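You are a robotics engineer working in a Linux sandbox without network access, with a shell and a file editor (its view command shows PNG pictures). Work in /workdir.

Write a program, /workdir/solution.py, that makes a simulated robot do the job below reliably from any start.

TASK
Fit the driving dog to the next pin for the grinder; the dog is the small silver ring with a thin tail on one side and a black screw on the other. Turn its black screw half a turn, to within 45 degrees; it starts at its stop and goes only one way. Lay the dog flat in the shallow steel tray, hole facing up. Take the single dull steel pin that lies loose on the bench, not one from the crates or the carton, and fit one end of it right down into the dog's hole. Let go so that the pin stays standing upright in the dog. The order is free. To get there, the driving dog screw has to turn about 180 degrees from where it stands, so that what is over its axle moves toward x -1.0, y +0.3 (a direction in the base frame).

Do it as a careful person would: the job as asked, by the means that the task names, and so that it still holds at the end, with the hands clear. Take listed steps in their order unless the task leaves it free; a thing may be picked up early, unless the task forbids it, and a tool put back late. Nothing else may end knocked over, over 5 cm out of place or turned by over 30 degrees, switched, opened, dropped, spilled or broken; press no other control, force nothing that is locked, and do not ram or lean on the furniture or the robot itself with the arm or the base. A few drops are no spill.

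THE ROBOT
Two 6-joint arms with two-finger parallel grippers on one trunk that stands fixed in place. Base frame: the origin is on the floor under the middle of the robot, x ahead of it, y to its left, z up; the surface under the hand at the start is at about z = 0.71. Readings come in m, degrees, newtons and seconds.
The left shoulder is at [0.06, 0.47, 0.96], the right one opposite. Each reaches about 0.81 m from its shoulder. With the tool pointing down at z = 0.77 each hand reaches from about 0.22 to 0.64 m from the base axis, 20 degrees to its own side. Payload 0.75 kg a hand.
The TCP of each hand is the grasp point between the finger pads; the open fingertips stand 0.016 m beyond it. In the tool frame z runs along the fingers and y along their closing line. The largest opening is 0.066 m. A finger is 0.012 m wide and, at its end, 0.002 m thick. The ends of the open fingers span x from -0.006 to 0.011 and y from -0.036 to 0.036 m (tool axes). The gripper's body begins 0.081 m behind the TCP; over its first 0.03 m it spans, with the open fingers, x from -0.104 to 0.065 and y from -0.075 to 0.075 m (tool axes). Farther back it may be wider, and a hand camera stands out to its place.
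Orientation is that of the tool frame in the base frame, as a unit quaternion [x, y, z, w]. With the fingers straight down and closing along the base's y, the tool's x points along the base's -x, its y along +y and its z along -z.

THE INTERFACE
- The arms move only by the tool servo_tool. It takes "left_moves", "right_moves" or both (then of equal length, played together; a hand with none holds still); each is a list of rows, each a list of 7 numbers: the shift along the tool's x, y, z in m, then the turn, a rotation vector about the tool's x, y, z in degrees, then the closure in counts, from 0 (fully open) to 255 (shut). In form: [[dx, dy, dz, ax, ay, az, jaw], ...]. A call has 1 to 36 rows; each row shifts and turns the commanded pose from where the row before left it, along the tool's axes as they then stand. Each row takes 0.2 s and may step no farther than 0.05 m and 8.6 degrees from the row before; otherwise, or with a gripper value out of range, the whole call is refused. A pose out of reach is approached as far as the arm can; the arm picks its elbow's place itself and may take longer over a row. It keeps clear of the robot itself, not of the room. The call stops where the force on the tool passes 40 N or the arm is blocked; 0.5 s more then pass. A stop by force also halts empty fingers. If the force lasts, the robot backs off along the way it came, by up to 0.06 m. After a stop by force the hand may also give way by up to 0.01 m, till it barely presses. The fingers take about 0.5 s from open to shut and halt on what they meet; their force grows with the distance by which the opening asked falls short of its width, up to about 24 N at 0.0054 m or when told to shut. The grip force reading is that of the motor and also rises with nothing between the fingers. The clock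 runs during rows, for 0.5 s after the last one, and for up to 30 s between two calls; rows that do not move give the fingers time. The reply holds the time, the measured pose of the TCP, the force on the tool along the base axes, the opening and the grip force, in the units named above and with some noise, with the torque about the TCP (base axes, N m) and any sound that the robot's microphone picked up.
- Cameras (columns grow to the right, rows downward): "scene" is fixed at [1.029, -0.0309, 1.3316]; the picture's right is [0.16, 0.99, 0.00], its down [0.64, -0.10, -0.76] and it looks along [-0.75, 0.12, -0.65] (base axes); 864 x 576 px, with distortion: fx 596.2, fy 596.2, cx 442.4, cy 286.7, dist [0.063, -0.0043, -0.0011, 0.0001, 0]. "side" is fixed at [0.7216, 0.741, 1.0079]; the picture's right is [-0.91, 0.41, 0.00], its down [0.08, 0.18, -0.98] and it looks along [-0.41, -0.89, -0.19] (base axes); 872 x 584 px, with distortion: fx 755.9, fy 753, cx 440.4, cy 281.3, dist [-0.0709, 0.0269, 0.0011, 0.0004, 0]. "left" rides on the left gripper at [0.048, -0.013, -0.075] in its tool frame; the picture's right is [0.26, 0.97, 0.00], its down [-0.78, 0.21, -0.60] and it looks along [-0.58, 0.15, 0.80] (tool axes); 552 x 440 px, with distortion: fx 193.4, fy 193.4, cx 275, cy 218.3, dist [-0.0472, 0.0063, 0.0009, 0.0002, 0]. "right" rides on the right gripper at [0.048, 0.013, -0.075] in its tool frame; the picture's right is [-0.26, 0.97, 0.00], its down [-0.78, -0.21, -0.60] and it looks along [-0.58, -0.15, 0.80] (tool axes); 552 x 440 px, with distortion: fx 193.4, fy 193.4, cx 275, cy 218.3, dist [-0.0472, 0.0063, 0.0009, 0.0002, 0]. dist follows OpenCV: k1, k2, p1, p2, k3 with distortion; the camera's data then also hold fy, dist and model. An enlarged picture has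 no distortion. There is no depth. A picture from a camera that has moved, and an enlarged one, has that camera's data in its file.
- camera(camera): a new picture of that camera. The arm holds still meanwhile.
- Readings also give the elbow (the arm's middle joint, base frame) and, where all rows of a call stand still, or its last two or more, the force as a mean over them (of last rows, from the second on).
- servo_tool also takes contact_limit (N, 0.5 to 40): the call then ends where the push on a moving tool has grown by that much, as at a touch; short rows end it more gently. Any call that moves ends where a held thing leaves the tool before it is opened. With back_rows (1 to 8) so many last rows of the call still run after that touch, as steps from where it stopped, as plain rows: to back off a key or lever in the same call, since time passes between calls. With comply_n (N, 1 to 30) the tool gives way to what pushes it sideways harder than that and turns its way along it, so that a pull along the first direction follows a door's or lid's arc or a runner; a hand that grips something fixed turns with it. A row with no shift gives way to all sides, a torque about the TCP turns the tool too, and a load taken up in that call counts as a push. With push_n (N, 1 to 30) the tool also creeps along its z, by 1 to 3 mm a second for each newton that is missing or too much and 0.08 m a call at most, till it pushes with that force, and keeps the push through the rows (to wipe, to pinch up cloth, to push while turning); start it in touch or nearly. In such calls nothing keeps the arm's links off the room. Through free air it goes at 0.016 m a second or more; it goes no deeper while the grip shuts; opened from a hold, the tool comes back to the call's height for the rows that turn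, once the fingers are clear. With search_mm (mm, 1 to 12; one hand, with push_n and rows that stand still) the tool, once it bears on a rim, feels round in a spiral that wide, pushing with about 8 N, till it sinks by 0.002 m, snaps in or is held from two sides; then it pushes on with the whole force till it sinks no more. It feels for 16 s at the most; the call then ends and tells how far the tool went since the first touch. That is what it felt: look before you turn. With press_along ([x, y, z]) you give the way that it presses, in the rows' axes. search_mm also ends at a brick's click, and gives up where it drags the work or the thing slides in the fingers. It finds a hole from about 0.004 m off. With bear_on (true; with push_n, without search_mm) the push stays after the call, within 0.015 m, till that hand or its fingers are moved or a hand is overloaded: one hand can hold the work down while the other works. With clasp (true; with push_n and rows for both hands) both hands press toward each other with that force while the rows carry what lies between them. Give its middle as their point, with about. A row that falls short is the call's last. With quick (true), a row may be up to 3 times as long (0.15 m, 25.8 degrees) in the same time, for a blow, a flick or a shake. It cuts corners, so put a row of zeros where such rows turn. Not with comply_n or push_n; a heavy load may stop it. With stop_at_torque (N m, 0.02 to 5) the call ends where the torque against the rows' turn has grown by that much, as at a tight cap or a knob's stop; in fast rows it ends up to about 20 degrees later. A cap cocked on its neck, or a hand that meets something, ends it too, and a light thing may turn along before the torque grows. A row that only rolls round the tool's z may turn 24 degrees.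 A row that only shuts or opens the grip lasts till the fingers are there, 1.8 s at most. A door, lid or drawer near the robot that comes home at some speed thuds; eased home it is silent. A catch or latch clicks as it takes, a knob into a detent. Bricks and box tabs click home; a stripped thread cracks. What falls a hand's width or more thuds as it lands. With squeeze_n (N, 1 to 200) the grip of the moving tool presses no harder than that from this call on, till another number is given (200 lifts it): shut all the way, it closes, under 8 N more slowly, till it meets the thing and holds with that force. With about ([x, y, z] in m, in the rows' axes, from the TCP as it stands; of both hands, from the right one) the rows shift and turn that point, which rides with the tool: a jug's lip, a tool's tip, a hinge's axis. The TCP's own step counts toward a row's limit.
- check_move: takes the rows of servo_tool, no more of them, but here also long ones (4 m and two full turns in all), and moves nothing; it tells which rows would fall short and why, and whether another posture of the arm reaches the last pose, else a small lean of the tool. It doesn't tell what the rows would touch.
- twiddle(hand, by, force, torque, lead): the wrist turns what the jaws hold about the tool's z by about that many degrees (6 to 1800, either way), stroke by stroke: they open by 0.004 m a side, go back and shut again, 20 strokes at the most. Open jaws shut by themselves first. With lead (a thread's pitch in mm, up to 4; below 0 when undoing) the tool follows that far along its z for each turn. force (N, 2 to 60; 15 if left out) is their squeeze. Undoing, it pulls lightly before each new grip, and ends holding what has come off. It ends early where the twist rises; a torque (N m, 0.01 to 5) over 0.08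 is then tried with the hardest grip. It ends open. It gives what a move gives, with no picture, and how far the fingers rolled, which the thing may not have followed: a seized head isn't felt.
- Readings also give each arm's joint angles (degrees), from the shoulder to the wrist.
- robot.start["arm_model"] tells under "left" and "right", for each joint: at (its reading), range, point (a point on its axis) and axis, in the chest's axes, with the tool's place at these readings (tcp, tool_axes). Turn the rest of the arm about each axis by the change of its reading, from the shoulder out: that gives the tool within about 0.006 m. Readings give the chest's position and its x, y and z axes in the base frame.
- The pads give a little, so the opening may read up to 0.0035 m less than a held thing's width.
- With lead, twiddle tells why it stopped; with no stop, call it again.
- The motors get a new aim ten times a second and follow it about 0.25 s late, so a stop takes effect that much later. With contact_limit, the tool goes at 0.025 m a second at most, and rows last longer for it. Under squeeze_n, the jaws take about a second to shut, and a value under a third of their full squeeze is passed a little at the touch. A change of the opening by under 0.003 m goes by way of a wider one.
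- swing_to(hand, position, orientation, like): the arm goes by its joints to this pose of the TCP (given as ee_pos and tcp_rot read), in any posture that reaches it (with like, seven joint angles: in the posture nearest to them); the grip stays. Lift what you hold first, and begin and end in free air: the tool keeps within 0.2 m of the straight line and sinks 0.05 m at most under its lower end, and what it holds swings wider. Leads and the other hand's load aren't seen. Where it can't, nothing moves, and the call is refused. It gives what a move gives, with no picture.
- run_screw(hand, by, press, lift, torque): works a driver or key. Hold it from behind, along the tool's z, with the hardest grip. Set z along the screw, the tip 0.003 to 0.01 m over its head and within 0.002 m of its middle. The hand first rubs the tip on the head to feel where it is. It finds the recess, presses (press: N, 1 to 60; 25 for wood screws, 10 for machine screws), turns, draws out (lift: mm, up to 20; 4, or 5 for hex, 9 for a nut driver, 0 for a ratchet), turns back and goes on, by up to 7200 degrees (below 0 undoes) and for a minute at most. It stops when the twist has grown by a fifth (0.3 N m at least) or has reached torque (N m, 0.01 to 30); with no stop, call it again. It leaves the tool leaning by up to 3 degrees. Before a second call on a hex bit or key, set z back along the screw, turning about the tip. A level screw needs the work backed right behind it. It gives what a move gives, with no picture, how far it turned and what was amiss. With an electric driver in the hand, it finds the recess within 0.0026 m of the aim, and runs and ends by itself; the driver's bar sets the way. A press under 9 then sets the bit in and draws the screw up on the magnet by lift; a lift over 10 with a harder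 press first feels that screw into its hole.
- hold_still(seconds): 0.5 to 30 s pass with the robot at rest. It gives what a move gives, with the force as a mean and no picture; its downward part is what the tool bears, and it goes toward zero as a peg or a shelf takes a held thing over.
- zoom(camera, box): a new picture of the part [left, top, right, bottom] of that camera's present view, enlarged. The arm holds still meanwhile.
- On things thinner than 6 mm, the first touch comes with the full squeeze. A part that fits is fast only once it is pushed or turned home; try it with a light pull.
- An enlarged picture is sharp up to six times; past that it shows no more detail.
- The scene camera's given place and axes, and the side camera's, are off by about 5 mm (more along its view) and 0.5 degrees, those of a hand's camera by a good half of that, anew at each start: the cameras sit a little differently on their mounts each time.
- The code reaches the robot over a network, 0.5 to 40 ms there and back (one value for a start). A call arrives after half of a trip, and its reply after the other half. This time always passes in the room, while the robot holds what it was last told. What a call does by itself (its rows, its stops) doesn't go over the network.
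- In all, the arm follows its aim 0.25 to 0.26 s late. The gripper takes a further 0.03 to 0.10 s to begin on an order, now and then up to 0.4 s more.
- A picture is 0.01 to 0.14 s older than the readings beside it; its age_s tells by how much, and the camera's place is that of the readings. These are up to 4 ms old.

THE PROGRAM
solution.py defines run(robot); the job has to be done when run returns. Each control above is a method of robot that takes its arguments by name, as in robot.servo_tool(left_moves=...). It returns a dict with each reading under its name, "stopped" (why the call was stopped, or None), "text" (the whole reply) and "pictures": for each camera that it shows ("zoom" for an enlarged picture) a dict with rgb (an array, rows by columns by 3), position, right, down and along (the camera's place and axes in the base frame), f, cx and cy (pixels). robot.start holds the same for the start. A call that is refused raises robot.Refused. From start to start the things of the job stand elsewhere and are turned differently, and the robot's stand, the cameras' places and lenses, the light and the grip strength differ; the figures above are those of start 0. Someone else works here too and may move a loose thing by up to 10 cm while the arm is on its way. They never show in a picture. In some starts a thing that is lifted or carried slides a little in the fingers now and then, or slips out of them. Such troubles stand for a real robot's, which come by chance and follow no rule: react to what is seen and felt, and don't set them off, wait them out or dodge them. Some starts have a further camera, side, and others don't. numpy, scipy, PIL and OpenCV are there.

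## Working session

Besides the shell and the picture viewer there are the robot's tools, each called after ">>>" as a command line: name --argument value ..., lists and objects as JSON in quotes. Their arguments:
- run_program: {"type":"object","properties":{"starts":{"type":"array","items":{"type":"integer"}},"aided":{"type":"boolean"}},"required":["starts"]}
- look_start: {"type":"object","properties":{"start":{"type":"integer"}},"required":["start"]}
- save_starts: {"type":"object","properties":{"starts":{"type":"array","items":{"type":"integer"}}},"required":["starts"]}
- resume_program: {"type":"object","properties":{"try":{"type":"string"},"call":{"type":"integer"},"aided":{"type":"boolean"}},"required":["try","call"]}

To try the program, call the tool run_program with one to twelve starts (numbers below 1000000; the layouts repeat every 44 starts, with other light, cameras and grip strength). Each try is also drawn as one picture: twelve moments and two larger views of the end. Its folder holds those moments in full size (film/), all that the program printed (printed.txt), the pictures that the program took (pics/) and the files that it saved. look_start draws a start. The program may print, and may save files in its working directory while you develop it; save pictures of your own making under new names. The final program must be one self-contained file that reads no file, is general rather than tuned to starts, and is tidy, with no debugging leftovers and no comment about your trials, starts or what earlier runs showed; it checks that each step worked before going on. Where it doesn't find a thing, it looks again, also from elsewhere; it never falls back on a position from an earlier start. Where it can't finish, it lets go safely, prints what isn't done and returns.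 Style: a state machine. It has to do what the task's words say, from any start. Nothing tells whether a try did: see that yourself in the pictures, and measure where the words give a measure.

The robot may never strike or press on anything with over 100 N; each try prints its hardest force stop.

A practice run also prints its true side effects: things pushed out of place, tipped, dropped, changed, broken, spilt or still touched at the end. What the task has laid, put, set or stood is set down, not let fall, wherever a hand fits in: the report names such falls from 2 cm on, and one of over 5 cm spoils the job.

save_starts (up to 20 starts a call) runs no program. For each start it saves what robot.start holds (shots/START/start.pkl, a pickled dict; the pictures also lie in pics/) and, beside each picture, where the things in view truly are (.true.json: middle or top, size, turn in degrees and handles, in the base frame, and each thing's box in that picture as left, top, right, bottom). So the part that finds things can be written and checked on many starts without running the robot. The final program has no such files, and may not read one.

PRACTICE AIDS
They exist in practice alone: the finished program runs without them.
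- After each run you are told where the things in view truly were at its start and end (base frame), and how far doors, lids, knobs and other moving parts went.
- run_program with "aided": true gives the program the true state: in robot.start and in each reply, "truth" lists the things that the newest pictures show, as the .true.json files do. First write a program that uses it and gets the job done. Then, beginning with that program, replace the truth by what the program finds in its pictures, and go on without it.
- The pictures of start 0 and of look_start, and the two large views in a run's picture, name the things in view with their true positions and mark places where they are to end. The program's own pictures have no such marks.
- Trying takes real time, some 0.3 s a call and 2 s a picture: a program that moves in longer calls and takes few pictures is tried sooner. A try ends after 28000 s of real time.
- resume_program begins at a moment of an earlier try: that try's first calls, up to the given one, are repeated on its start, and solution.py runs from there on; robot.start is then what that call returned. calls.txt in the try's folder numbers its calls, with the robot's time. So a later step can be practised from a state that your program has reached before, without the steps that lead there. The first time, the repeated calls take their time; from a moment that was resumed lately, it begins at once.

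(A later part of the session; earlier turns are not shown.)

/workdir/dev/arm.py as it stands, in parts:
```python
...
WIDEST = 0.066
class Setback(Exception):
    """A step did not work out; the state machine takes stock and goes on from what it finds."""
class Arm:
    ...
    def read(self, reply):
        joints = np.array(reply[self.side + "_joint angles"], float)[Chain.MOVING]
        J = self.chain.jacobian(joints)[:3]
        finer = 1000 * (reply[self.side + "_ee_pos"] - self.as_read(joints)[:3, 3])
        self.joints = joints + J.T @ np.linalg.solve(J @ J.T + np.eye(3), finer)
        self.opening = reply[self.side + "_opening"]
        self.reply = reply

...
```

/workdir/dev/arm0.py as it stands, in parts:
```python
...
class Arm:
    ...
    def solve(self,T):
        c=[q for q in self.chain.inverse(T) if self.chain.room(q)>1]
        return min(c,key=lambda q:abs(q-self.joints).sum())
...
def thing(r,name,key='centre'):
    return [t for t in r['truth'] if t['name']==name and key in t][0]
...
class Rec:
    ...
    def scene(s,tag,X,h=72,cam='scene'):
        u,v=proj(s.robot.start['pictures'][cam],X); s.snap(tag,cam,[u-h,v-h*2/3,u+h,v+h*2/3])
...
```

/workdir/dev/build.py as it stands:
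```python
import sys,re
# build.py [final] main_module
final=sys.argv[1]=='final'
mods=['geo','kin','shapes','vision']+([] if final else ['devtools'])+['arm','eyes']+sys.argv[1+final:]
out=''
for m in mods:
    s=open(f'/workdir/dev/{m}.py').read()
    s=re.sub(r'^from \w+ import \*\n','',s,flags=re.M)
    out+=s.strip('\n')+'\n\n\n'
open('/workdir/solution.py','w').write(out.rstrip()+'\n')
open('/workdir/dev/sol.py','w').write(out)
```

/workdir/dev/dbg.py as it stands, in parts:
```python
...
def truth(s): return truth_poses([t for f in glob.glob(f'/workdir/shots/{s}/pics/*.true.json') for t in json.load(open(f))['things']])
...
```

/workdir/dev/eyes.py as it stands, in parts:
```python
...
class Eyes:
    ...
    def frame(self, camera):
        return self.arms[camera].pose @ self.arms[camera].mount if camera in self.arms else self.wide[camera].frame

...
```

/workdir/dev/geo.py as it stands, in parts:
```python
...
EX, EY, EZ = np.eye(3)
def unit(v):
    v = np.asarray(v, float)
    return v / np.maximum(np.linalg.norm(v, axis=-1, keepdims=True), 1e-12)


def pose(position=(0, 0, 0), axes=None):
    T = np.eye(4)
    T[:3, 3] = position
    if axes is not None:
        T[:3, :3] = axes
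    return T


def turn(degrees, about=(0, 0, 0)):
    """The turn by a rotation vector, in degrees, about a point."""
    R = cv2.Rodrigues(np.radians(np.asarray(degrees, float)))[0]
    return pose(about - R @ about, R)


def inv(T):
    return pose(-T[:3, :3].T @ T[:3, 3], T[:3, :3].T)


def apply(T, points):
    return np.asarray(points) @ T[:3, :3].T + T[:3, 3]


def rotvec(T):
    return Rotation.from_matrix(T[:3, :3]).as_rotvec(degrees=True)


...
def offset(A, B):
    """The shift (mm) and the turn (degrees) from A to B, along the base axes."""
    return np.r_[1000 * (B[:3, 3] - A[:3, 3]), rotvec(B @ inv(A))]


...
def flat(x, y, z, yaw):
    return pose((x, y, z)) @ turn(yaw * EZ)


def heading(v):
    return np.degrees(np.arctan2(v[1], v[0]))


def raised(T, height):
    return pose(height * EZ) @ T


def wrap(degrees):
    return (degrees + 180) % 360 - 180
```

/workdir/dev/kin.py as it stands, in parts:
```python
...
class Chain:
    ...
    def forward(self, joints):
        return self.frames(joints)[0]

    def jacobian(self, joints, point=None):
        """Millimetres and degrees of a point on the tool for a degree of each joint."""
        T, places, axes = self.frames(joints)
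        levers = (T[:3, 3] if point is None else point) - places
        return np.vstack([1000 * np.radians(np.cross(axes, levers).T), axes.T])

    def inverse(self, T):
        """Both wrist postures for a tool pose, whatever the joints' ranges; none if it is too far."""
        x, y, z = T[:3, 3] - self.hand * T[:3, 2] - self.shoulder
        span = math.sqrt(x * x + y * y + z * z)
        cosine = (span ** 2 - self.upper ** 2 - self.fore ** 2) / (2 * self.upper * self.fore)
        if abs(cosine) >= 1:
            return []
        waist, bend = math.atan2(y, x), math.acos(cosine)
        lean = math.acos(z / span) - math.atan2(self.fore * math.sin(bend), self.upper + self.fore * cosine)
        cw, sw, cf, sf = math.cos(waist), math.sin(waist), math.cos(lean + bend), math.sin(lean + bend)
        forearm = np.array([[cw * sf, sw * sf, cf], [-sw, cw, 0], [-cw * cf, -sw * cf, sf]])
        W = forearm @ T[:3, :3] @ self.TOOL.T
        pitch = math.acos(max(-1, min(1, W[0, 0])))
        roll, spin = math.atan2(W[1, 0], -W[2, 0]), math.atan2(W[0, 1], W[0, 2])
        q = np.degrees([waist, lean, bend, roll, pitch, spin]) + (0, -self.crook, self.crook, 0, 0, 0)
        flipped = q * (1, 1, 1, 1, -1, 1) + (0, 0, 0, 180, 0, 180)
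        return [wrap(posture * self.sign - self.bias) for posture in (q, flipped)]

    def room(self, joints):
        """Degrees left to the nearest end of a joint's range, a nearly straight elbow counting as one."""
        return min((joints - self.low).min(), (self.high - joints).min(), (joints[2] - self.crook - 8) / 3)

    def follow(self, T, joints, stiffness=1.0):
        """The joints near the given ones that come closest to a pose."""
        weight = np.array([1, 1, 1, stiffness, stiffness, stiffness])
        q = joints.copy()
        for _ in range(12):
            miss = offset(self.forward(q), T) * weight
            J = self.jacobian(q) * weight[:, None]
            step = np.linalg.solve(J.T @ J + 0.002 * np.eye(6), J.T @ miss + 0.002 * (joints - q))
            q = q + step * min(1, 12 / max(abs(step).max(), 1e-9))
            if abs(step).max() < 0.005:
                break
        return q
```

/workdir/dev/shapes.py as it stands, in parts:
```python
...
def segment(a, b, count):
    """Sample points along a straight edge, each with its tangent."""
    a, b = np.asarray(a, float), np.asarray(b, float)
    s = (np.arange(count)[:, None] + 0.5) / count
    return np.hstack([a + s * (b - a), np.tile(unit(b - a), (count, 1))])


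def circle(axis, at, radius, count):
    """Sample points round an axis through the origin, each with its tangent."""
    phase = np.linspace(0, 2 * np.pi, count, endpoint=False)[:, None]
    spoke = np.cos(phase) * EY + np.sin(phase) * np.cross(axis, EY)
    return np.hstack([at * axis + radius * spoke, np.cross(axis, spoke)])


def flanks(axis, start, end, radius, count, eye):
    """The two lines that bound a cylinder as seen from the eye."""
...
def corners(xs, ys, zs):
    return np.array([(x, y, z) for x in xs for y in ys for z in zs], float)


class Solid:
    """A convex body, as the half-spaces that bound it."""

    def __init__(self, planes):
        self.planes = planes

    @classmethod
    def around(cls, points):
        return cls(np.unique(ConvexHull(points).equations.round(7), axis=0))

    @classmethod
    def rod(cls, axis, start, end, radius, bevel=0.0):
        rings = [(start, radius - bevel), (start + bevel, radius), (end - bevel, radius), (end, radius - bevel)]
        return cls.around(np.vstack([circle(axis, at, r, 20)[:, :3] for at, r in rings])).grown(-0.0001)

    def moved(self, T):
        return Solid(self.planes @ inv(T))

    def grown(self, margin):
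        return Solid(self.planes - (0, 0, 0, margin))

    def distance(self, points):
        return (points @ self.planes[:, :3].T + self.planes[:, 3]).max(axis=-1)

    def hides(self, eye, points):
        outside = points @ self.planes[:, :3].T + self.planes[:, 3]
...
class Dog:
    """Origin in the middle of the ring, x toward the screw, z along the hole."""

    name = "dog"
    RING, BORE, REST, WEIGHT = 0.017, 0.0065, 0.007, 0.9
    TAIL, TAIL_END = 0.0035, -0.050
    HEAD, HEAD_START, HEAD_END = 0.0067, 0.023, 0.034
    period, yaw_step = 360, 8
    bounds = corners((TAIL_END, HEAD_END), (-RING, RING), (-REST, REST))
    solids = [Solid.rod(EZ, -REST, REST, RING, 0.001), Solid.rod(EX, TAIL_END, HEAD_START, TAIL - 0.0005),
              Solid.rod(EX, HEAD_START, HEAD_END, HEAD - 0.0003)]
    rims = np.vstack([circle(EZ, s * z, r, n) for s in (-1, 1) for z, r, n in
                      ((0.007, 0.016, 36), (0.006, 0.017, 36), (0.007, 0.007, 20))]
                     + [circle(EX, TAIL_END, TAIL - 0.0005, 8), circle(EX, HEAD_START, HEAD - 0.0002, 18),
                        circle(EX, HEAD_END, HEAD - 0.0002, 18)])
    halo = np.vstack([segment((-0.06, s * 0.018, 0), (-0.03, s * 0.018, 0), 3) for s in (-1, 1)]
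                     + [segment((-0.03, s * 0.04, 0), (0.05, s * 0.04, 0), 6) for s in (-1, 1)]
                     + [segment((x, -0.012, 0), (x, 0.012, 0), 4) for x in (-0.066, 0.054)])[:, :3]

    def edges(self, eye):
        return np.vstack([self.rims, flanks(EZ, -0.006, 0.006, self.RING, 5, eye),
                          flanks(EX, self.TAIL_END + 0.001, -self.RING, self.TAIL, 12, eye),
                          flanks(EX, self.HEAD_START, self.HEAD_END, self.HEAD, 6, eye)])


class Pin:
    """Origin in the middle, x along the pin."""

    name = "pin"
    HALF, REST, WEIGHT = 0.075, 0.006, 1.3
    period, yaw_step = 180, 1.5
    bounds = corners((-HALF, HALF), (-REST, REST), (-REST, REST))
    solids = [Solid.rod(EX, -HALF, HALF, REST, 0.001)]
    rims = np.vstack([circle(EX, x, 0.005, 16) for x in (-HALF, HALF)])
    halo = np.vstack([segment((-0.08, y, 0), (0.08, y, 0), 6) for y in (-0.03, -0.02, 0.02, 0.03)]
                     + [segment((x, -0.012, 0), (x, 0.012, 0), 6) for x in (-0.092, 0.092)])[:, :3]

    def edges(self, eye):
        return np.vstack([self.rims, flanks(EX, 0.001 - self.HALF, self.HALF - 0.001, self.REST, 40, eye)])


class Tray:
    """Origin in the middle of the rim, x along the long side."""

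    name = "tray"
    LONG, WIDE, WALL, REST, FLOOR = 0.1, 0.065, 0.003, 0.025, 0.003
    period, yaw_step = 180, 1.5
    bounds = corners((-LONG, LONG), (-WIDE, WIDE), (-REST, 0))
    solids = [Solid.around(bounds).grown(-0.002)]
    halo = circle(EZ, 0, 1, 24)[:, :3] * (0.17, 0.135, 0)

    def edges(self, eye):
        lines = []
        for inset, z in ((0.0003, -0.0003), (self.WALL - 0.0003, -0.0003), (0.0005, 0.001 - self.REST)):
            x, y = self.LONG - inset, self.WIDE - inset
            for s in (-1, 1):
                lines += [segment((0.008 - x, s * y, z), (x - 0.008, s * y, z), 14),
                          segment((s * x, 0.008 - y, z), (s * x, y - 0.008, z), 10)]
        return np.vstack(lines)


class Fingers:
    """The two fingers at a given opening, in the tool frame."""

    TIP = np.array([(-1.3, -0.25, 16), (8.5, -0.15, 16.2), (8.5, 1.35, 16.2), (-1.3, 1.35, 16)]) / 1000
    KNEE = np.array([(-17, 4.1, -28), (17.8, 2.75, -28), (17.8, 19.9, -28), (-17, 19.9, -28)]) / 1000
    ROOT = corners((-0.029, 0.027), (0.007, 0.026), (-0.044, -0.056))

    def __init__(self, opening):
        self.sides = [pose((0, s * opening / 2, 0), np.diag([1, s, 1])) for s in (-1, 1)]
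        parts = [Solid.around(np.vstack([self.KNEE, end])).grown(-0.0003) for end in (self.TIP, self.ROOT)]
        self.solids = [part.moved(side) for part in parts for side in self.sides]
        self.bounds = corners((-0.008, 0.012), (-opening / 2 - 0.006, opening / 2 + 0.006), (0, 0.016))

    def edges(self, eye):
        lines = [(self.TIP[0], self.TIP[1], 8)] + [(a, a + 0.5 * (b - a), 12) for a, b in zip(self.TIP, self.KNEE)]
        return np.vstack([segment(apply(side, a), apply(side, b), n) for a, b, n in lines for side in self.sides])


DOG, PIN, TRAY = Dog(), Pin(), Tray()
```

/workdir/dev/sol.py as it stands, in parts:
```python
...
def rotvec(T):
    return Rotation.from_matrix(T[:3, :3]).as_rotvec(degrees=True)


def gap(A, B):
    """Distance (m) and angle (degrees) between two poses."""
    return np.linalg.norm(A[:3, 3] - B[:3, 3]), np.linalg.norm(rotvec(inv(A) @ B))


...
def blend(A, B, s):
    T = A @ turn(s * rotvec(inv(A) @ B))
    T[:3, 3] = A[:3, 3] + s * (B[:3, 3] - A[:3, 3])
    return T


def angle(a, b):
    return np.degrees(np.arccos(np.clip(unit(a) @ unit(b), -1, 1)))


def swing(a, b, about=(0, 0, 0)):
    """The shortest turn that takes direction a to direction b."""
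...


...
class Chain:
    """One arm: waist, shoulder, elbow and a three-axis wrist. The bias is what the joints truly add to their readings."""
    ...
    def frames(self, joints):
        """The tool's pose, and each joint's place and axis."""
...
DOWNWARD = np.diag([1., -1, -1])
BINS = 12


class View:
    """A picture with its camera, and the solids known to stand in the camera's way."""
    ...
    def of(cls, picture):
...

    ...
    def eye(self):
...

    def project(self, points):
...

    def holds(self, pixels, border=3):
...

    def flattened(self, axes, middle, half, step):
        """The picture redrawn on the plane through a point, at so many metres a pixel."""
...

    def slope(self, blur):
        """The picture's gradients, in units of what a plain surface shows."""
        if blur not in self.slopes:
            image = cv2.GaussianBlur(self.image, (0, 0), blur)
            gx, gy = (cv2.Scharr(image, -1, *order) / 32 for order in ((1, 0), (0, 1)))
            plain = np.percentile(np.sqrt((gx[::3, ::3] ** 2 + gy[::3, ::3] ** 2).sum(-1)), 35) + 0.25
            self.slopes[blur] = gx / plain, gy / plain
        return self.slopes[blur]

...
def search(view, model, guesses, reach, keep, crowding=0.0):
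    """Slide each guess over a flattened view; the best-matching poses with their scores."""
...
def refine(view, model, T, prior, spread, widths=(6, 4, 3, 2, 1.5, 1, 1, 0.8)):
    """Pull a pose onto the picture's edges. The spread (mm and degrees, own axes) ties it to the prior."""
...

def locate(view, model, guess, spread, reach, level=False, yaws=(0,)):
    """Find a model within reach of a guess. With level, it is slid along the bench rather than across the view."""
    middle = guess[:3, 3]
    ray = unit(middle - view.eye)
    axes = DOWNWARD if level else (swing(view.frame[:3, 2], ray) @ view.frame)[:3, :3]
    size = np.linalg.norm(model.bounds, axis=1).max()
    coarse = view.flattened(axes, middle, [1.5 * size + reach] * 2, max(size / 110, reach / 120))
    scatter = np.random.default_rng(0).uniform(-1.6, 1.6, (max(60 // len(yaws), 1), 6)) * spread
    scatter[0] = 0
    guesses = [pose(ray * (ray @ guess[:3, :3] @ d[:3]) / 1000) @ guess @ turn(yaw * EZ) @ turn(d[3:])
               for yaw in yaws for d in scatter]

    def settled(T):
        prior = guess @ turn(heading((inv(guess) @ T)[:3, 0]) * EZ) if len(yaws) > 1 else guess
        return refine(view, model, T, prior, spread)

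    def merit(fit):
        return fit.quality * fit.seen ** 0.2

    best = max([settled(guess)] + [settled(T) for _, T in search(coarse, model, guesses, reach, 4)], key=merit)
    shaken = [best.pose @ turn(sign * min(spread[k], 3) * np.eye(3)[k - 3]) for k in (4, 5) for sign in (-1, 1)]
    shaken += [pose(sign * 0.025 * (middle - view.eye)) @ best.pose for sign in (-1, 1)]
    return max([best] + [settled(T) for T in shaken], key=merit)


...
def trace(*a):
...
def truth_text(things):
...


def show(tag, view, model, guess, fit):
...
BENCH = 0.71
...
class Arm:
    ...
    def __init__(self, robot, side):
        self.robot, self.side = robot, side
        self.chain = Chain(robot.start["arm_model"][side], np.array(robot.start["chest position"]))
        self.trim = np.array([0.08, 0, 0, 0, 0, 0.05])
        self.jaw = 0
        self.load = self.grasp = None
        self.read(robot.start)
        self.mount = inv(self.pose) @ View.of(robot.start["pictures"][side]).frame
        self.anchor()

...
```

```bash
cd /workdir/dev; mkdir -p old; cp *.py old/; python3 - <<'E'
import re
s=open('kin.py').read()
a=s.index('    def inverse(self, T):'); b=s.index('    def follow(')
s=s[:a]+'''    def inverse(self, T):
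        """Both wrist postures for each tool pose, whatever the joints' ranges; too far a pose gets a straight elbow."""
        x, y, z = np.moveaxis(T[..., :3, 3] - self.hand * T[..., :3, 2] - self.shoulder, -1, 0)
        span = np.sqrt(x * x + y * y + z * z)
        cosine = np.clip((span ** 2 - self.upper ** 2 - self.fore ** 2) / (2 * self.upper * self.fore), -1, 1)
        waist, bend = np.arctan2(y, x), np.arccos(cosine)
        lean = np.arccos(z / span) - np.arctan2(self.fore * np.sin(bend), self.upper + self.fore * cosine)
        cw, sw, cf, sf = np.cos(waist), np.sin(waist), np.cos(lean + bend), np.sin(lean + bend)
        forearm = np.array([[cw * sf, sw * sf, cf], [-sw, cw, 0 * cw], [-cw * cf, -sw * cf, sf]])
        W = np.einsum("ij...,...jk->ik...", forearm, T[..., :3, :3] @ self.TOOL.T)
        wrist = [np.arctan2(W[1, 0], -W[2, 0]), np.arccos(np.clip(W[0, 0], -1, 1)), np.arctan2(W[0, 1], W[0, 2])]
        q = np.degrees(np.stack([waist, lean, bend] + wrist, -1)) + (0, -self.crook, self.crook, 0, 0, 0)
        flipped = q * (1, 1, 1, 1, -1, 1) + (0, 0, 0, 180, 0, 180)
        return wrap(np.stack([q, flipped], -2) * self.sign - self.bias)

    def room(self, joints):
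        """Degrees left to the nearest end of a range; a nearly straight elbow and a folded wrist count as ends."""
        ends = np.minimum(joints - self.low, self.high - joints).min(axis=-1)
        return np.min([ends, (joints[..., 2] - self.crook - 8) / 3, 102 - abs(joints[..., 4])], axis=0)

'''+s[b:]
s=s.replace('''    def follow(self, T, joints, stiffness=1.0):
        """The joints near the given ones that come closest to a pose."""
        weight = np.array([1, 1, 1, stiffness, stiffness, stiffness])
''','''    def follow(self, T, joints):
        """The joints near the given ones that come closest to a pose."""
''').replace("miss = offset(self.forward(q), T) * weight\n            J = self.jacobian(q) * weight[:, None]","miss, J = offset(self.forward(q), T), self.jacobian(q)")
s+='''
    def carry(self, place, joints):
        """The joints that bring the tool toward a place while the wrist stays as it is."""
        q = joints.copy()
        for _ in range(6):
            miss, J = 1000 * (place - self.forward(q)[:3, 3]), self.jacobian(q)[:3, :3]
            step = np.linalg.solve(J.T @ J + 0.3 * np.eye(3), J.T @ miss)
            q[:3] += step * min(1, 20 / max(abs(step).max(), 1e-9))
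            q[2] = max(q[2], min(joints[2], self.crook + 20))
            if abs(step).max() < 0.2:
                break
        return q
'''
open('kin.py','w').write(s)

s=open('shapes.py').read()
s=s.replace('''    @classmethod
    def rod(''','''    @classmethod
    def box(cls, *spans):
        low, high = np.sort(spans).T
        return cls(np.column_stack([np.vstack([np.eye(3), -np.eye(3)]), np.r_[-high, low]]))

    @classmethod
    def rod(''')
s=s.replace('''    def distance(self, points):
        return (points @ self.planes[:, :3].T + self.planes[:, 3]).max(axis=-1)

''','')
s=s.replace('''    RING, BORE, REST, WEIGHT = 0.017, 0.0065, 0.007, 0.9
''','''    RING, REST, WIDTH, WEIGHT = 0.017, 0.007, 0.034, 0.9
''')
s=s.replace('''    rims = np.vstack([circle(EZ, s * z, r, n)''','''    boxes = [Solid.box((-RING, RING), (-RING, RING), (-REST, REST)),
             Solid.box((TAIL_END, HEAD_END), (-HEAD, HEAD), (-HEAD, HEAD))]
    core = np.vstack([circle(EZ, 0, RING, 12), segment((TAIL_END - 0.004, 0, 0), (HEAD_END + 0.006, 0, 0), 10)])[:, :3]
    rims = np.vstack([circle(EZ, s * z, r, n)''')
s=s.replace('''    HALF, REST, WEIGHT = 0.075, 0.006, 1.3
''','''    HALF, REST, WIDTH, WEIGHT = 0.075, 0.006, 0.012, 1.3
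''')
s=s.replace('''    rims = np.vstack([circle(EX, x, 0.005, 16)''','''    boxes = [Solid.box((-HALF, HALF), (-REST, REST), (-REST, REST))]
    core = np.outer(np.linspace(-HALF, HALF, 16), EX)
    rims = np.vstack([circle(EX, x, 0.005, 16)''')
s=s.replace('''    halo = circle(EZ, 0, 1, 24)''','''    boxes = [Solid.box((-LONG, LONG), (WIDE - WALL, WIDE), (-REST, 0)),
             Solid.box((LONG - WALL, LONG), (-WIDE, WIDE), (-REST, 0))]
    boxes += [wall.moved(turn(180 * EZ)) for wall in boxes]
    halo = circle(EZ, 0, 1, 24)''')
s=s.replace('''        parts = [Solid.around(np.vstack([self.KNEE, end])).grown(-0.0003) for end in (self.TIP, self.ROOT)]
        self.solids = [part.moved(side) for part in parts for side in self.sides]
''','''        self.solids = [part.grown(-0.0003).moved(side) for part in self.PARTS for side in self.sides]
''').replace('''(-0.044, -0.056))

''','''(-0.044, -0.056))
    PARTS = [Solid.around(np.vstack([TIP, KNEE])), Solid.around(np.vstack([KNEE, ROOT]))]

''')
s=s.replace('''        return np.vstack([segment(apply(side, a), apply(side, b), n) for a, b, n in lines for side in self.sides])
''','''        return np.vstack([segment(apply(side, a), apply(side, b), n) for a, b, n in lines for side in self.sides])

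    def skin(self):
        points = np.vstack([*np.linspace(self.TIP, self.KNEE, 7), self.ROOT[::2]])
        return np.vstack([apply(side, points) for side in self.sides])
''')
s=s.replace('''        return np.vstack(lines)


class Fingers''','''        return np.vstack(lines)

    def depth_inside(self, points):
        """How far points, in the tray's frame, lie within its walls."""
        return (np.array([self.LONG, self.WIDE]) - self.WALL - abs(points[..., :2])).min(axis=-1)


class Fingers''')
open('shapes.py','w').write(s)

s=open('geo.py').read()
s=s.replace('''    return np.asarray(points) @ T[:3, :3].T + T[:3, 3]
''','''    return np.asarray(points) @ T[:3, :3].T + T[:3, 3]


def apply_each(poses, points):
    return points @ np.swapaxes(poses[..., :3, :3], -1, -2) + poses[..., None, :3, 3]
''')
s=s.replace('''def wrap(''','''def backed(T, distance):
    return T @ pose(-distance * EZ)


def wrap(''')
open('geo.py','w').write(s)
E
cat > plan.py <<'E'
from eyes import *
from itertools import product

# --------------------------------------------------------------------------- planning

Grips = namedtuple("Grips", "poses cost working")
Choice = namedtuple("Choice", "cost index joints")
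Pick = namedtuple("Pick", "cost arm model grip working joints")
SPARE = 0.014
LIFT = 0.04


def grip(model, bearing, tilt, lean=0, along=0.0):
    """The tool's pose on a lying thing, in the thing's frame, with the fingertips just clear of the ground."""
    T = turn(bearing * EZ) @ pose(along * EX) @ turn(lean * EX) @ turn((180 - tilt) * EY) @ pose((-0.0025, 0, -0.009))
    return raised(T, 0.0012 - model.REST - apply(T, Fingers(model.WIDTH).skin())[:, 2].min())


def grip_table(model, working, other):
    """Working grips suit the job's next step; the others serve to shift a thing. Rows end in a cost."""
    rows = working + other
    return Grips(np.array([grip(model, *row[:-1]) for row in rows]), np.array([row[-1] for row in rows]),
                 np.arange(len(rows)) < len(working))


GRIPS = {
    DOG: grip_table(DOG, [(b, t, abs(b) / 30 + abs(t - 40) / 20) for b, t in product(range(-30, 31, 15), (30, 40, 50))],
                    [(end + b, t, abs(b) / 30 + abs(t - 20) / 40)
                     for end, b, t in product((0, 180), range(-30, 31, 15), (-20, 0, 15, 30, 45))]),
    PIN: grip_table(PIN, [(end, t, s, a, (30 + t) / 8 + abs(s) / 6 + 50 * (a + 0.008)) for end, t, s, a in
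                          product((0, 180), (-30, -22, -15), range(-16, 17, 8), (-0.008, 0.01, 0.025))],
                    [(end, t, s, a, abs(t) / 60 + (s / 8) ** 2 + 70 * abs(a)) for end, t, s, a in
                     product((0, 180), (-30, -15, 0, 15, 30, 45), range(-24, 25, 8), (-0.025, 0, 0.025))]),
}


def approach(T):
    """From the first look to the lift: the poses of a pick at T. A thing is put down by the same in reverse."""
    return np.stack([raised(backed(T, 0.05), 0.04), raised(backed(T, 0.01), 0.018), T, raised(T, LIFT)], -3)


def on_screw(roll, back=0.0):
    """The tool's pose on the screw's head, in the dog's frame."""
    return pose((0.0405 + back, 0, 0)) @ turn(-90 * EY) @ turn((180 + roll) * EZ) @ pose((-0.0028, 0, 0))


def upright(foot, bearing):
    """The pin standing with its +x end at a point, for a hand that comes along a bearing."""
    return pose(foot + PIN.HALF * EZ) @ turn((bearing + 180) * EZ) @ turn(90 * EY)


def squared(grasp):
    """The pin's pose in the hand, with its +x end on the camera's side and its y across the fingers."""
    x = grasp[:3, 0] * np.sign(grasp[0, 0])
    z = unit(np.cross(EY, x))
    return pose(grasp[:3, 3], np.column_stack([x, np.cross(z, x), z]))


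def cheapest(cost, joints):
    if cost.size and np.isfinite(cost.min()):
        index = np.unravel_index(cost.argmin(), cost.shape)
        return Choice(cost[index], index, joints[index])
    return None


def clearance(points, margins, solids):
    """For each set of points, how far beyond their margins they stay from the boxes."""
    planes = np.array([solid.planes for solid in solids], np.float32).swapaxes(0, 1)
    sets = points.reshape(-1, *points.shape[-2:]).astype(np.float32)
    least = np.empty(len(sets))
    for first in range(0, len(sets), 200):
        part = sets[first:first + 200]
        distance = (planes[..., :3] @ part.reshape(-1, 3).T + planes[..., 3:]).max(axis=0).min(axis=0)
        least[first:first + 200] = (distance.reshape(part.shape[:2]) - margins).min(axis=1)
    return least.reshape(points.shape[:-2])


def nearness(room):
    return np.where(room > 0, 0.01 / (abs(room) + 0.005), np.inf)


class Planner:
    """Chooses among sampled grips, places and ways by reach and clearance. What can't be done costs infinitely."""

    BASE_PLATE = Solid.box((-0.3, 0.175), (-0.62, 0.62), (0.74, 0.84))
    SHIFT_COST = 7

    def __init__(self, arms, world):
        self.arms, self.world = list(arms.values()), world

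    def obstacles(self, *without):
        return [self.BASE_PLATE] + self.world.bins + self.world.boxes(*without)

    def rate(self, arm, courses, opening, solids, headroom=-0.004):
        """The cost of each run of poses, and the joints to begin it with."""
        joints = arm.chain.inverse(courses)
        room = arm.chain.room(joints).min(axis=-2)
        bend = abs(joints[..., 4]).min(axis=-2)
        smooth = abs(np.diff(joints, axis=-3)).max(axis=(-3, -1), initial=0) < 60
        first = joints[..., 0, :, :]
        both = 10 / np.maximum(room, 1) + (12 / np.maximum(bend, 1)) ** 2 + abs(first - arm.joints).sum(axis=-1) / 300
        both[(room < 1.5) | (bend < 5) | ~smooth] = np.inf
        cost = both.min(axis=-1)
        reached = np.isfinite(cost)
        points, margins = arm.body(courses[reached].astype(np.float32), opening)
        grounded = (points[..., 2] - margins).min(axis=(-2, -1)) < self.world.bench + headroom
        cost[reached] += np.where(grounded, np.inf, nearness(clearance(points, margins, solids).min(axis=-1)))
        return cost, np.where((both[..., 0] <= both[..., 1])[..., None], first[..., 0, :], first[..., 1, :])

    def picking(self, arm, model, tools):
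        return self.rate(arm, approach(tools), model.WIDTH + SPARE, self.obstacles(model))

    def placing(self, arm, model, tools):
        return self.rate(arm, approach(tools)[..., ::-1, :, :], model.WIDTH + SPARE, self.obstacles(model))

    def inserting(self, arm, holes, grasps):
        """Cost and joints for each hole, bearing and grasp of the pin; and the bearings."""
        aside = np.arange(-45, 46, 15)
        bearings = heading((holes - arm.chain.shoulder).T)[:, None] + aside
        pins = np.array([[upright(hole, bearing) for bearing in row] for hole, row in zip(holes, bearings)])
        tools = pins[:, :, None] @ np.linalg.inv(grasps)
        seated = raised(tools, -2 * DOG.REST)
        courses = np.stack([raised(tools, 0.03), seated, backed(seated, 0.05)], -3)
        cost, joints = self.rate(arm, courses, PIN.WIDTH + SPARE, self.obstacles(PIN, DOG))
        return cost + abs(aside)[:, None] / 20, joints, bearings

    def pin_grips(self, arm, holes):
        """For each hole, what it costs to fit the pin with each of its working grips."""
        grasps = np.array([squared(inv(T)) for T in GRIPS[PIN].poses[GRIPS[PIN].working]])
        kinds, which = np.unique(grasps[:, 0].round(2), axis=0, return_index=True, return_inverse=True)[1:]
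        return self.inserting(arm, holes, grasps[kinds])[0].min(axis=1)[:, which.ravel()]

    def berths(self):
        """Poses of the dog in the tray, with what the pin will then cost."""
        tray, grips = self.world.resting[TRAY], GRIPS[PIN]
        middles = corners(np.linspace(-0.07, 0.07, 9), np.linspace(-0.036, 0.036, 7), [TRAY.FLOOR + DOG.REST - TRAY.REST])
        onward = []
        for arm in self.arms:
            fetch = (self.picking(arm, PIN, self.world.resting[PIN] @ grips.poses)[0] + grips.cost)[grips.working]
            fetch = np.minimum(fetch, self.SHIFT_COST + 3 + grips.cost[grips.working])
            onward.append((self.pin_grips(arm, apply(tray, middles + DOG.REST * EZ)) + fetch).min(axis=1))
        local = np.array([[flat(*middle, yaw) for yaw in range(0, 360, 15)] for middle in middles])
        cost = nearness(TRAY.depth_inside(apply_each(local, DOG.core)).min(axis=-1) - 0.007)
        cost += (np.min(onward, axis=0) + nearness(TRAY.depth_inside(middles) - DOG.RING))[:, None]
        usable = np.isfinite(cost)
        return tray @ local[usable], cost[usable] - cost.min()

    def onward(self, model):
        """For each arm, the cost of each working grip together with the step that it is taken for."""
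        grips = GRIPS[model]
        if model is PIN:
            steps = [self.pin_grips(arm, self.world.hole[None])[0] for arm in self.arms]
        else:
            poses, cost = self.berths()
            tools = poses[:, None] @ grips.poses[grips.working]
            steps = [(self.placing(arm, DOG, tools)[0] + cost[:, None]).min(axis=0, initial=np.inf) for arm in self.arms]
        return [step + grips.cost[grips.working] for step in steps]

    def spots(self, model, onward):
        """Free poses on the bench, with what it costs to go on from each."""
        grips = GRIPS[model]
        grid = corners(np.arange(0.24, 0.62, 0.035), np.arange(-0.35, 0.36, 0.035), [self.world.bench + model.REST])
        poses = np.array([flat(*place, yaw) for place in grid[self.world.beyond_known(grid) < 0.02]
                          for yaw in range(0, model.period, 20)])
        cores = apply_each(poses, model.core)
        cost = nearness(clearance(cores, 0.015, self.obstacles(model)))
        cost += 100 * np.maximum(self.world.beyond_known(cores).max(axis=-1) + 0.01, 0)
        poses, cost = poses[cost < 6], cost[cost < 6]
        tools = poses[:, None] @ grips.poses[grips.working]
        after = [(self.picking(arm, model, tools)[0] + steps).min(axis=1) for arm, steps in zip(self.arms, onward)]
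        nearer = [30 + 50 * np.linalg.norm(poses[:, :3, 3] - arm.chain.shoulder, axis=1) for arm in self.arms]
        return poses, cost + np.min(after + nearer, axis=0)

    def pick(self, model):
        """The best way to take a thing: for the next step if that is handy, else to shift it first."""
        grips, onward = GRIPS[model], self.onward(model)
        reaches = [self.picking(arm, model, self.world.resting[model] @ grips.poses) for arm in self.arms]
        picks = []
        for arm, (cost, joints), steps in zip(self.arms, reaches, onward):
            if best := cheapest(cost[grips.working] + steps, joints):
                picks.append(Pick(best.cost, arm, model, grips.poses[best.index], True, best.joints))
        if all(pick.cost > 2 * self.SHIFT_COST for pick in picks):
            poses, after = self.spots(model, onward)
            for arm, (cost, joints) in zip(self.arms, reaches):
                handy = np.argsort(cost + grips.cost)[:24]
                rest = self.placing(arm, model, poses[:, None] @ grips.poses[handy])[0] + after[:, None]
                if best := cheapest((cost + grips.cost)[handy] + rest.min(axis=0, initial=np.inf), joints[handy]):
                    picks.append(Pick(best.cost + self.SHIFT_COST, arm, model, grips.poses[handy][best.index], False,
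                                      best.joints))
        if not picks:
            raise Setback(f"no hand can take the {model.name} where it lies")
        return min(picks, key=lambda pick: pick.cost)

    def put(self, arm, poses, cost):
        """The best of some poses to put a load down at, and the joints above it."""
        handling, joints = self.placing(arm, arm.load, poses @ inv(arm.grasp))
        best = cheapest(handling + cost, joints)
        return best and (poses[best.index], best.joints)

    def turning(self, arm, dogs, degrees):
        """Cost and joints of turning the screw for each pose of the dog and each first roll; and those rolls."""
        rolls = np.arange(-130, -49, 20)
        local = np.array([[on_screw(roll, 0.05)] + [on_screw(roll + s * degrees) for s in np.linspace(0, 1, 5)]
                          for roll in rolls])
        cost, joints = self.rate(arm, dogs[:, None, None] @ local, 0.035, self.obstacles(), 0.003)
        return cost + abs(rolls + 90) / 60, joints, rolls

    def meeting(self, holder, degrees):
        """The holder's joints that offer the screw to the other hand, low over the bench."""
        toward = np.sign(holder.partner.chain.shoulder[1])
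        places = corners(np.arange(0.3, 0.55, 0.06), np.arange(-0.21, 0.22, 0.07), (0.05, 0.07, 0.11))
        attitudes = np.array([turn(toward * yaw * EZ) @ turn(-pitch * EY)
                              for yaw, pitch in product(range(50, 131, 20), (15, 25, 35))])
        dogs = np.vstack([raised(pose(place), self.world.bench) @ attitudes for place in places])
        cost, joints = self.rate(holder, dogs[:, None] @ inv(holder.grasp), DOG.WIDTH, self.obstacles())
        cost += nearness(clearance(apply_each(dogs, DOG.core), 0.012, self.obstacles()))
        cost += 30 * dogs[:, 2, 3] + 30 * np.maximum(self.world.beyond_known(dogs[:, :3, 3]) + 0.03, 0)
        beneath = dogs[:, None, :3, 3] * (1, 1, 0) + self.world.bench * EZ
        cost += 0.03 / np.maximum(clearance(beneath, 0, self.obstacles()), 0.015)
        held = np.isfinite(cost)
        cost[held] += self.turning(holder.partner, dogs[held], degrees)[0].min(axis=1)
        return cheapest(cost, joints)

    def viewpoint(self, arm, target, elevation):
        """Joints from which a hand's camera looks down on a point, from its own side."""
        rows = np.array(list(product(range(-30, 31, 15), (-8, 0, 8), (5, 18, 30), np.arange(0.22, 0.56, 0.04))))
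        bearing = heading(target - arm.chain.shoulder)
        tools = np.array([backed(flat(*target, bearing + aside) @ turn((90 + elevation + steeper) * EY), distance)
                          @ turn(squint * EY) @ pose(-arm.mount[:3, 3]) for aside, steeper, squint, distance in rows])
        keep_off = Solid.box((-0.06, 0.06), (-0.06, 0.06), (0, 0.2)).moved(flat(*target, bearing))
        cost, joints = self.rate(arm, tools[:, None], WIDEST, self.obstacles() + arm.partner.boxes() + [keep_off], 0.06)
        return cheapest(cost + abs(rows) @ (0.02, 0.03, 0, 5), joints)

    def route(self, arm, goal):
        """Joint stations to a goal that keep clear of everything and lead the tool the straightest way."""
        solids = self.obstacles() + arm.partner.boxes()
        shares = (1 - np.cos(np.linspace(0, np.pi, int(abs(goal - arm.joints).max() / 6) + 8))) / 2
        plain = arm.joints + np.outer(shares, goal - arm.joints)
        swung = np.array([arm.chain.forward(q)[:3, 3] for q in plain])
        straight = swung[0] + np.outer(shares, swung[-1] - swung[0])
        arch = np.outer(np.sqrt(4 * shares * (1 - shares)), EZ)
        ways = [straight + slack * (swung - straight) + height * arch
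                for slack, height in product((0, 0.5, 1), (0, 0.025, 0.05, 0.09, 0.15, 0.25))]
        for way in sorted(ways, key=lambda way: np.linalg.norm(way - straight, axis=1).max()):
            stations = np.array([arm.chain.carry(place, q) for place, q in zip(way, plain)])
            checked = np.insert(stations, range(1, len(stations)), (stations[1:] + stations[:-1]) / 2, axis=0)
            points, margins = arm.body(np.array([arm.chain.forward(q) for q in checked]), arm.opening, laden=True)
            rooms = (clearance(points, margins, solids), (points[..., 2] - margins).min(axis=1) - self.world.bench,
                     arm.chain.room(checked) / 100)
            if all(room.min() > min(0.02, room[0], room[-1]) - 0.003 for room in rooms):
                return stations[1:]
        raise Setback(f"no clear way for the {arm.side} arm")
E
```

```text
(no output)
```

```bash
cd /workdir/dev; cat > arm.py <<'E'
from vision import *

# --------------------------------------------------------------------------- arms

WIDEST = 0.066


class Setback(Exception):
    """A step did not work out; the state machine takes stock and goes on from what it finds."""


class Arm:
    """Moves one soft arm. A joint sags under weight, slides when its aim leads by enough, and only creeps short of that."""

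    LEAD = np.array([0.15, 1.1, 0.33, 0.15, 0.25, 0.08])
    CREEP = np.array([7, 45, 10, 15, 12, 60])
    HULL = np.vstack([corners((-0.03, 0.03), np.linspace(-0.078, 0.078, 5), (-0.072, -0.1)),
                      corners([0.065], (-0.028, 0.028), (-0.068, -0.1)), corners((-0.07, -0.106), (-0.027, 0.027), [-0.082]),
                      corners([-0.125], (-0.027, 0.027), (-0.11, -0.14))])

    def __init__(self, robot, side):
        self.robot, self.side = robot, side
        self.chain = Chain(robot.start["arm_model"][side], np.array(robot.start["chest position"]))
        self.trim = np.array([0.08, 0, 0, 0, 0, 0.05])
        self.jaw = 0
        self.partner = self.aim = self.load = self.grasp = None
        self.read(robot.start)
        self.mount = inv(self.pose) @ View.of(robot.start["pictures"][side]).frame

    @property
    def pose(self):
        return self.chain.forward(self.joints)

    @property
    def held(self):
        return self.pose @ self.grasp

    def as_read(self, joints):
        return self.chain.forward(joints - self.chain.bias)

    def grips(self, width):
        return -0.004 < self.opening - width < 0.003

    def body(self, poses, opening, laden=False):
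        """Points on fingers, hand and forearm for each tool pose, and the margin that each needs."""
        parts = [(Fingers(opening).skin(), 0.003), (self.HULL, 0.014), (np.outer((-0.13, -0.165, -0.2), EZ), 0.055)]
        if laden and self.load:
            parts.append((apply(self.grasp, self.load.core), 0.009))
        hand = apply_each(poses, np.vstack([points for points, _ in parts]).astype(np.float32))
        wrist = hand[..., -1:, :]
        forearm = wrist + np.arange(0.05, 0.26, 0.05)[:, None] * unit(self.chain.shoulder - wrist)
        margins = [margin for points, margin in parts for _ in points] + [0.045] * forearm.shape[-2]
        return np.concatenate([hand, forearm.astype(np.float32)], -2), np.array(margins, np.float32)

    def boxes(self):
        """The room that hand and forearm now take up."""
        T, places, _ = self.chain.frames(self.joints)
        half = self.opening / 2 + 0.02
        hand = [Solid.box((-0.02, 0.02), (-half, half), (-0.07, 0.016)), Solid.box((-0.03, 0.065), (-0.078, 0.078), (-0.11, -0.068)),
                Solid.box((-0.125, 0), (-0.027, 0.027), (-0.14, -0.08)), Solid.box((-0.05, 0.05), (-0.05, 0.05), (-0.25, -0.1))]
        forearm = Solid.box((0, self.chain.fore), (-0.05, 0.05), (-0.05, 0.05))
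        return [box.moved(T) for box in hand] + [forearm.moved(pose(places[2]) @ swing(EX, places[4] - places[2]))]

    def read(self, reply):
        joints = np.array(reply[self.side + "_joint angles"], float)[Chain.MOVING]
        J = self.chain.jacobian(joints)[:3]
        finer = 1000 * (reply[self.side + "_ee_pos"] - self.as_read(joints)[:3, 3])
        self.joints = joints + J.T @ np.linalg.solve(J @ J.T + np.eye(3), finer)
        self.opening = reply[self.side + "_opening"]
        self.reply = reply  # dev

    def call(self, control, **arguments):
        reply = control(**arguments)
        self.read(reply)
        self.partner.read(reply)
        if reply["stopped"]:
            self.aim = None
            raise Setback(f"the {self.side} arm was stopped: {reply['stopped']}")
        for arm in (self, self.partner):
            if arm.load and arm.opening < 0.004:
                raise Setback(f"the {arm.load.name} has left the {arm.side} hand")

    def anchor(self):
        """Rows only add to the commanded pose, so give it a known value."""
        aim = self.slack(self.joints)
        T = self.as_read(aim)
        self.call(self.robot.swing_to, hand=self.side, position=T[:3, 3].tolist(),
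                  orientation=Rotation.from_matrix(T[:3, :3]).as_quat().tolist())
        self.aim = aim

    def slack(self, joints):
        """The aim at which the motors just carry the arm and its load at these joints."""
        T, places, axes = self.chain.frames(joints)
        elbow, hand, tip = (-np.cross(axes, p - places)[:, 2] for p in (places[2], apply(T, (-0.01, 0, -0.1)), T[:3, 3]))
        sag = elbow * (0, 1.7, 0, 0, 0, 0) + hand * (0, 2.5, 0.8, 4, 0.8, 0)
        return joints + self.trim - sag - tip * (0, 0.3, 0.25, 1, 0.6, 0) * (self.load.WEIGHT if self.load else 0)

    def play(self, stations, pace=1.0):
        """Lead the aim through joint stations."""
        if self.aim is None:
            self.anchor()
        rows, aim, last = [], self.aim, self.as_read(self.aim)
        for station in stations:
            change = station - aim
            sweep = np.array([gap(self.as_read(aim + s * change), self.as_read(aim + (s + 0.2) * change))
                              for s in (0, 0.4, 0.8)]).max(axis=0) * 5
            count = int(max(sweep[0] / 0.03, sweep[1] / 6.5, abs(change).max() / 8) / pace) + 1
            for s in np.arange(1, count + 1) / count:
                here = self.as_read(aim + s * change)
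                step, last = inv(last) @ here, here
                rows.append([float(v) for v in (*step[:3, 3], *rotvec(step))] + [self.jaw])
            aim = station
        self.aim = None
        for first in range(0, len(rows), 36):
            self.call(self.robot.servo_tool, **{self.side + "_moves": rows[first:first + 36]})
        self.aim = aim

    def land(self, stations, pace=1.0, free=True):
        """Go through joint stations, leading each joint by its friction, and rest at the last with slack joints."""
        aims, before = [], self.joints
        for station in stations:
            aims.append(self.slack(station) + self.LEAD * np.clip((station - before) / 0.08, -1, 1))
            before = station
        self.play(aims + [aims[-1]] * 2 + [self.slack(before)], pace)
        if free:
            self.trim += np.clip(before - self.joints, -0.5, 0.5) * (0.1, 0.4, 0.2, 0.1, 0.15, 0.05)

    def line(self, T, free=True):
        """Move straight to a pose. Only a move through free air tells how the joints need trimming."""
        start, joints, stations = self.pose, self.joints, []
        distance, degrees = gap(start, T)
        count = int(max(distance / 0.012, degrees / 4)) + 1
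        for s in np.r_[[0.25] * int(distance > 0.004), 1:count + 1] / count:
            joints = self.chain.follow(blend(start, T, s), joints)
            stations.append(joints)
        if self.chain.room(np.array(stations)).min() < min(-0.5, self.chain.room(self.joints) - 0.1):
            raise Setback(f"the {self.side} arm can't reach")
        self.land(stations, 0.6, free)

    def settle(self, T, within=0.001, tries=4):
        for _ in range(tries):
            self.line(T)
            if gap(self.pose, T)[0] < within:
                break

    def creep(self, point, target):
        """Creep till the shoulder alone would lower a point, given in the tool's frame, onto a target."""
        drive = self.LEAD * (1, 0, 1, 0, 0.7, 0)
        for _ in range(25):
            place = apply(self.pose, point)
            J = self.chain.jacobian(self.joints, place)[:3]
            landing = np.eye(3)[:2] - np.outer(J[:2, 1] / J[2, 1], EZ)
            miss = landing @ (target - place) * 1000
            if np.linalg.norm(miss) < 0.2:
                break
            effort = np.linalg.pinv(landing @ J * drive / self.CREEP) @ miss
            seconds = np.clip(abs(effort).max(), 0.7, 2.5)
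            lead = drive * effort / max(seconds, abs(effort).max())
            self.trim += 0.06 * lead
            self.play([self.slack(self.joints) + lead] * round((seconds - 0.5) / 0.2))
        trace("   crept", _, miss, self.trim)

    def dip(self, point, depth):
        """Lower a point by the shoulder alone; friction holds the other joints where they are."""
        rate = self.chain.jacobian(self.joints, apply(self.pose, point))[2, 1]
        self.play([self.slack(self.joints) + (0, self.LEAD[1] - 1000 * depth / rate, 0, 0, 0, 0)] * 4)

    def set_opening(self, width):
        self.jaw = int(np.clip(round(255 * (1 - width / WIDEST)), 0, 255))
        self.play([self.slack(self.joints) if self.aim is None else self.aim] * 3)

    def withdraw(self, distance):
        """Let go, back off along the fingers and open wide."""
        self.load = None
        self.set_opening(self.opening + 0.016)
        self.line(backed(self.pose, distance))
        self.set_opening(WIDEST)
E
cat > eyes.py <<'E'
from arm import *

# --------------------------------------------------------------------------- looking


class World:
    """A Kalman filter over the joints' biases, the scene camera's error, the bench's height and what rests on it."""

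    SLOTS = {"left": slice(0, 6), "right": slice(6, 12), "scene": slice(12, 18), "bench": slice(18, 19),
             DOG: slice(19, 22), PIN: slice(22, 25), TRAY: slice(25, 28)}
    JOINT_DOUBT = [1.5, 0.8, 1.2, 2.5, 2.0, 2.5]

    def __init__(self, arms, scene):
        self.arms, self.scene = arms, scene.frame
        self.doubt = np.diag(np.array(self.JOINT_DOUBT * 2 + [9] * 3 + [0.6] * 3 + [2] + [300] * 9) ** 2)
        self.bench = BENCH
        self.resting, self.vacated, self.bins = {}, [], red_bins(scene)
        for side, arm in arms.items():
            H = np.zeros((3, len(self.doubt)))
            H[:, self.SLOTS[side]] = arm.chain.jacobian(arm.joints)[:3]
            self.absorb(H, np.zeros(3), 36 * np.eye(3))

    @property
    def hole(self):
        return apply(self.resting[DOG], DOG.REST * EZ)

    def camera(self, name):
        return self.scene if name == "scene" else self.arms[name].pose @ self.arms[name].mount

    def boxes(self, *without):
        return [box.moved(T) for model, T in self.resting.items() if model not in without for box in model.boxes]

    def beyond_known(self, points):
        """How far points lie outside the part of the bench that the things have shown to be there."""
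        known = np.vstack(self.vacated + [apply(T, model.bounds) for model, T in self.resting.items()])
        sides = ConvexHull(known[:, :2]).equations
        return (points[..., :2] @ sides[:, :2].T + sides[:, 2]).max(axis=-1)

    def in_tray(self, points, slack=0.0):
        return TRAY in self.resting and TRAY.depth_inside(apply(inv(self.resting[TRAY]), points)).min() > -slack

    def lying(self, model, T):
        """The pose of a thing lying flat beneath a given one."""
        floor = TRAY.FLOOR if model is not TRAY and self.in_tray(T[:3, 3]) else 0
        return flat(T[0, 3], T[1, 3], self.bench + floor + model.REST, heading(T[:3, 0]))

    def assume(self, model, T, doubt=300):
        slot = self.SLOTS[model]
        self.doubt[slot], self.doubt[:, slot] = 0, 0
        self.doubt[slot, slot] = doubt ** 2 * np.eye(3)
        self.resting[model] = T

    def forget(self, model):
        self.resting.pop(model, None)

    def absorb(self, H, miss, noise):
        gain = self.doubt @ H.T @ np.linalg.inv(H @ self.doubt @ H.T + noise)
        keep = np.eye(len(gain)) - gain @ H
        self.doubt = keep @ self.doubt @ keep.T + gain @ noise @ gain.T
        change = {name: (gain @ miss)[slot] for name, slot in self.SLOTS.items()}
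        for side, arm in self.arms.items():
            arm.chain.bias += change[side]
        self.scene = pose(change["scene"][:3] / 1000) @ turn(change["scene"][3:], self.scene[:3, 3]) @ self.scene
        self.bench += change["bench"][0] / 1000
        for model, T in self.resting.items():
            x, y, yaw = change[model]
            self.resting[model] = pose(np.array([x, y, change["bench"][0]]) / 1000) @ T @ turn(yaw * EZ)

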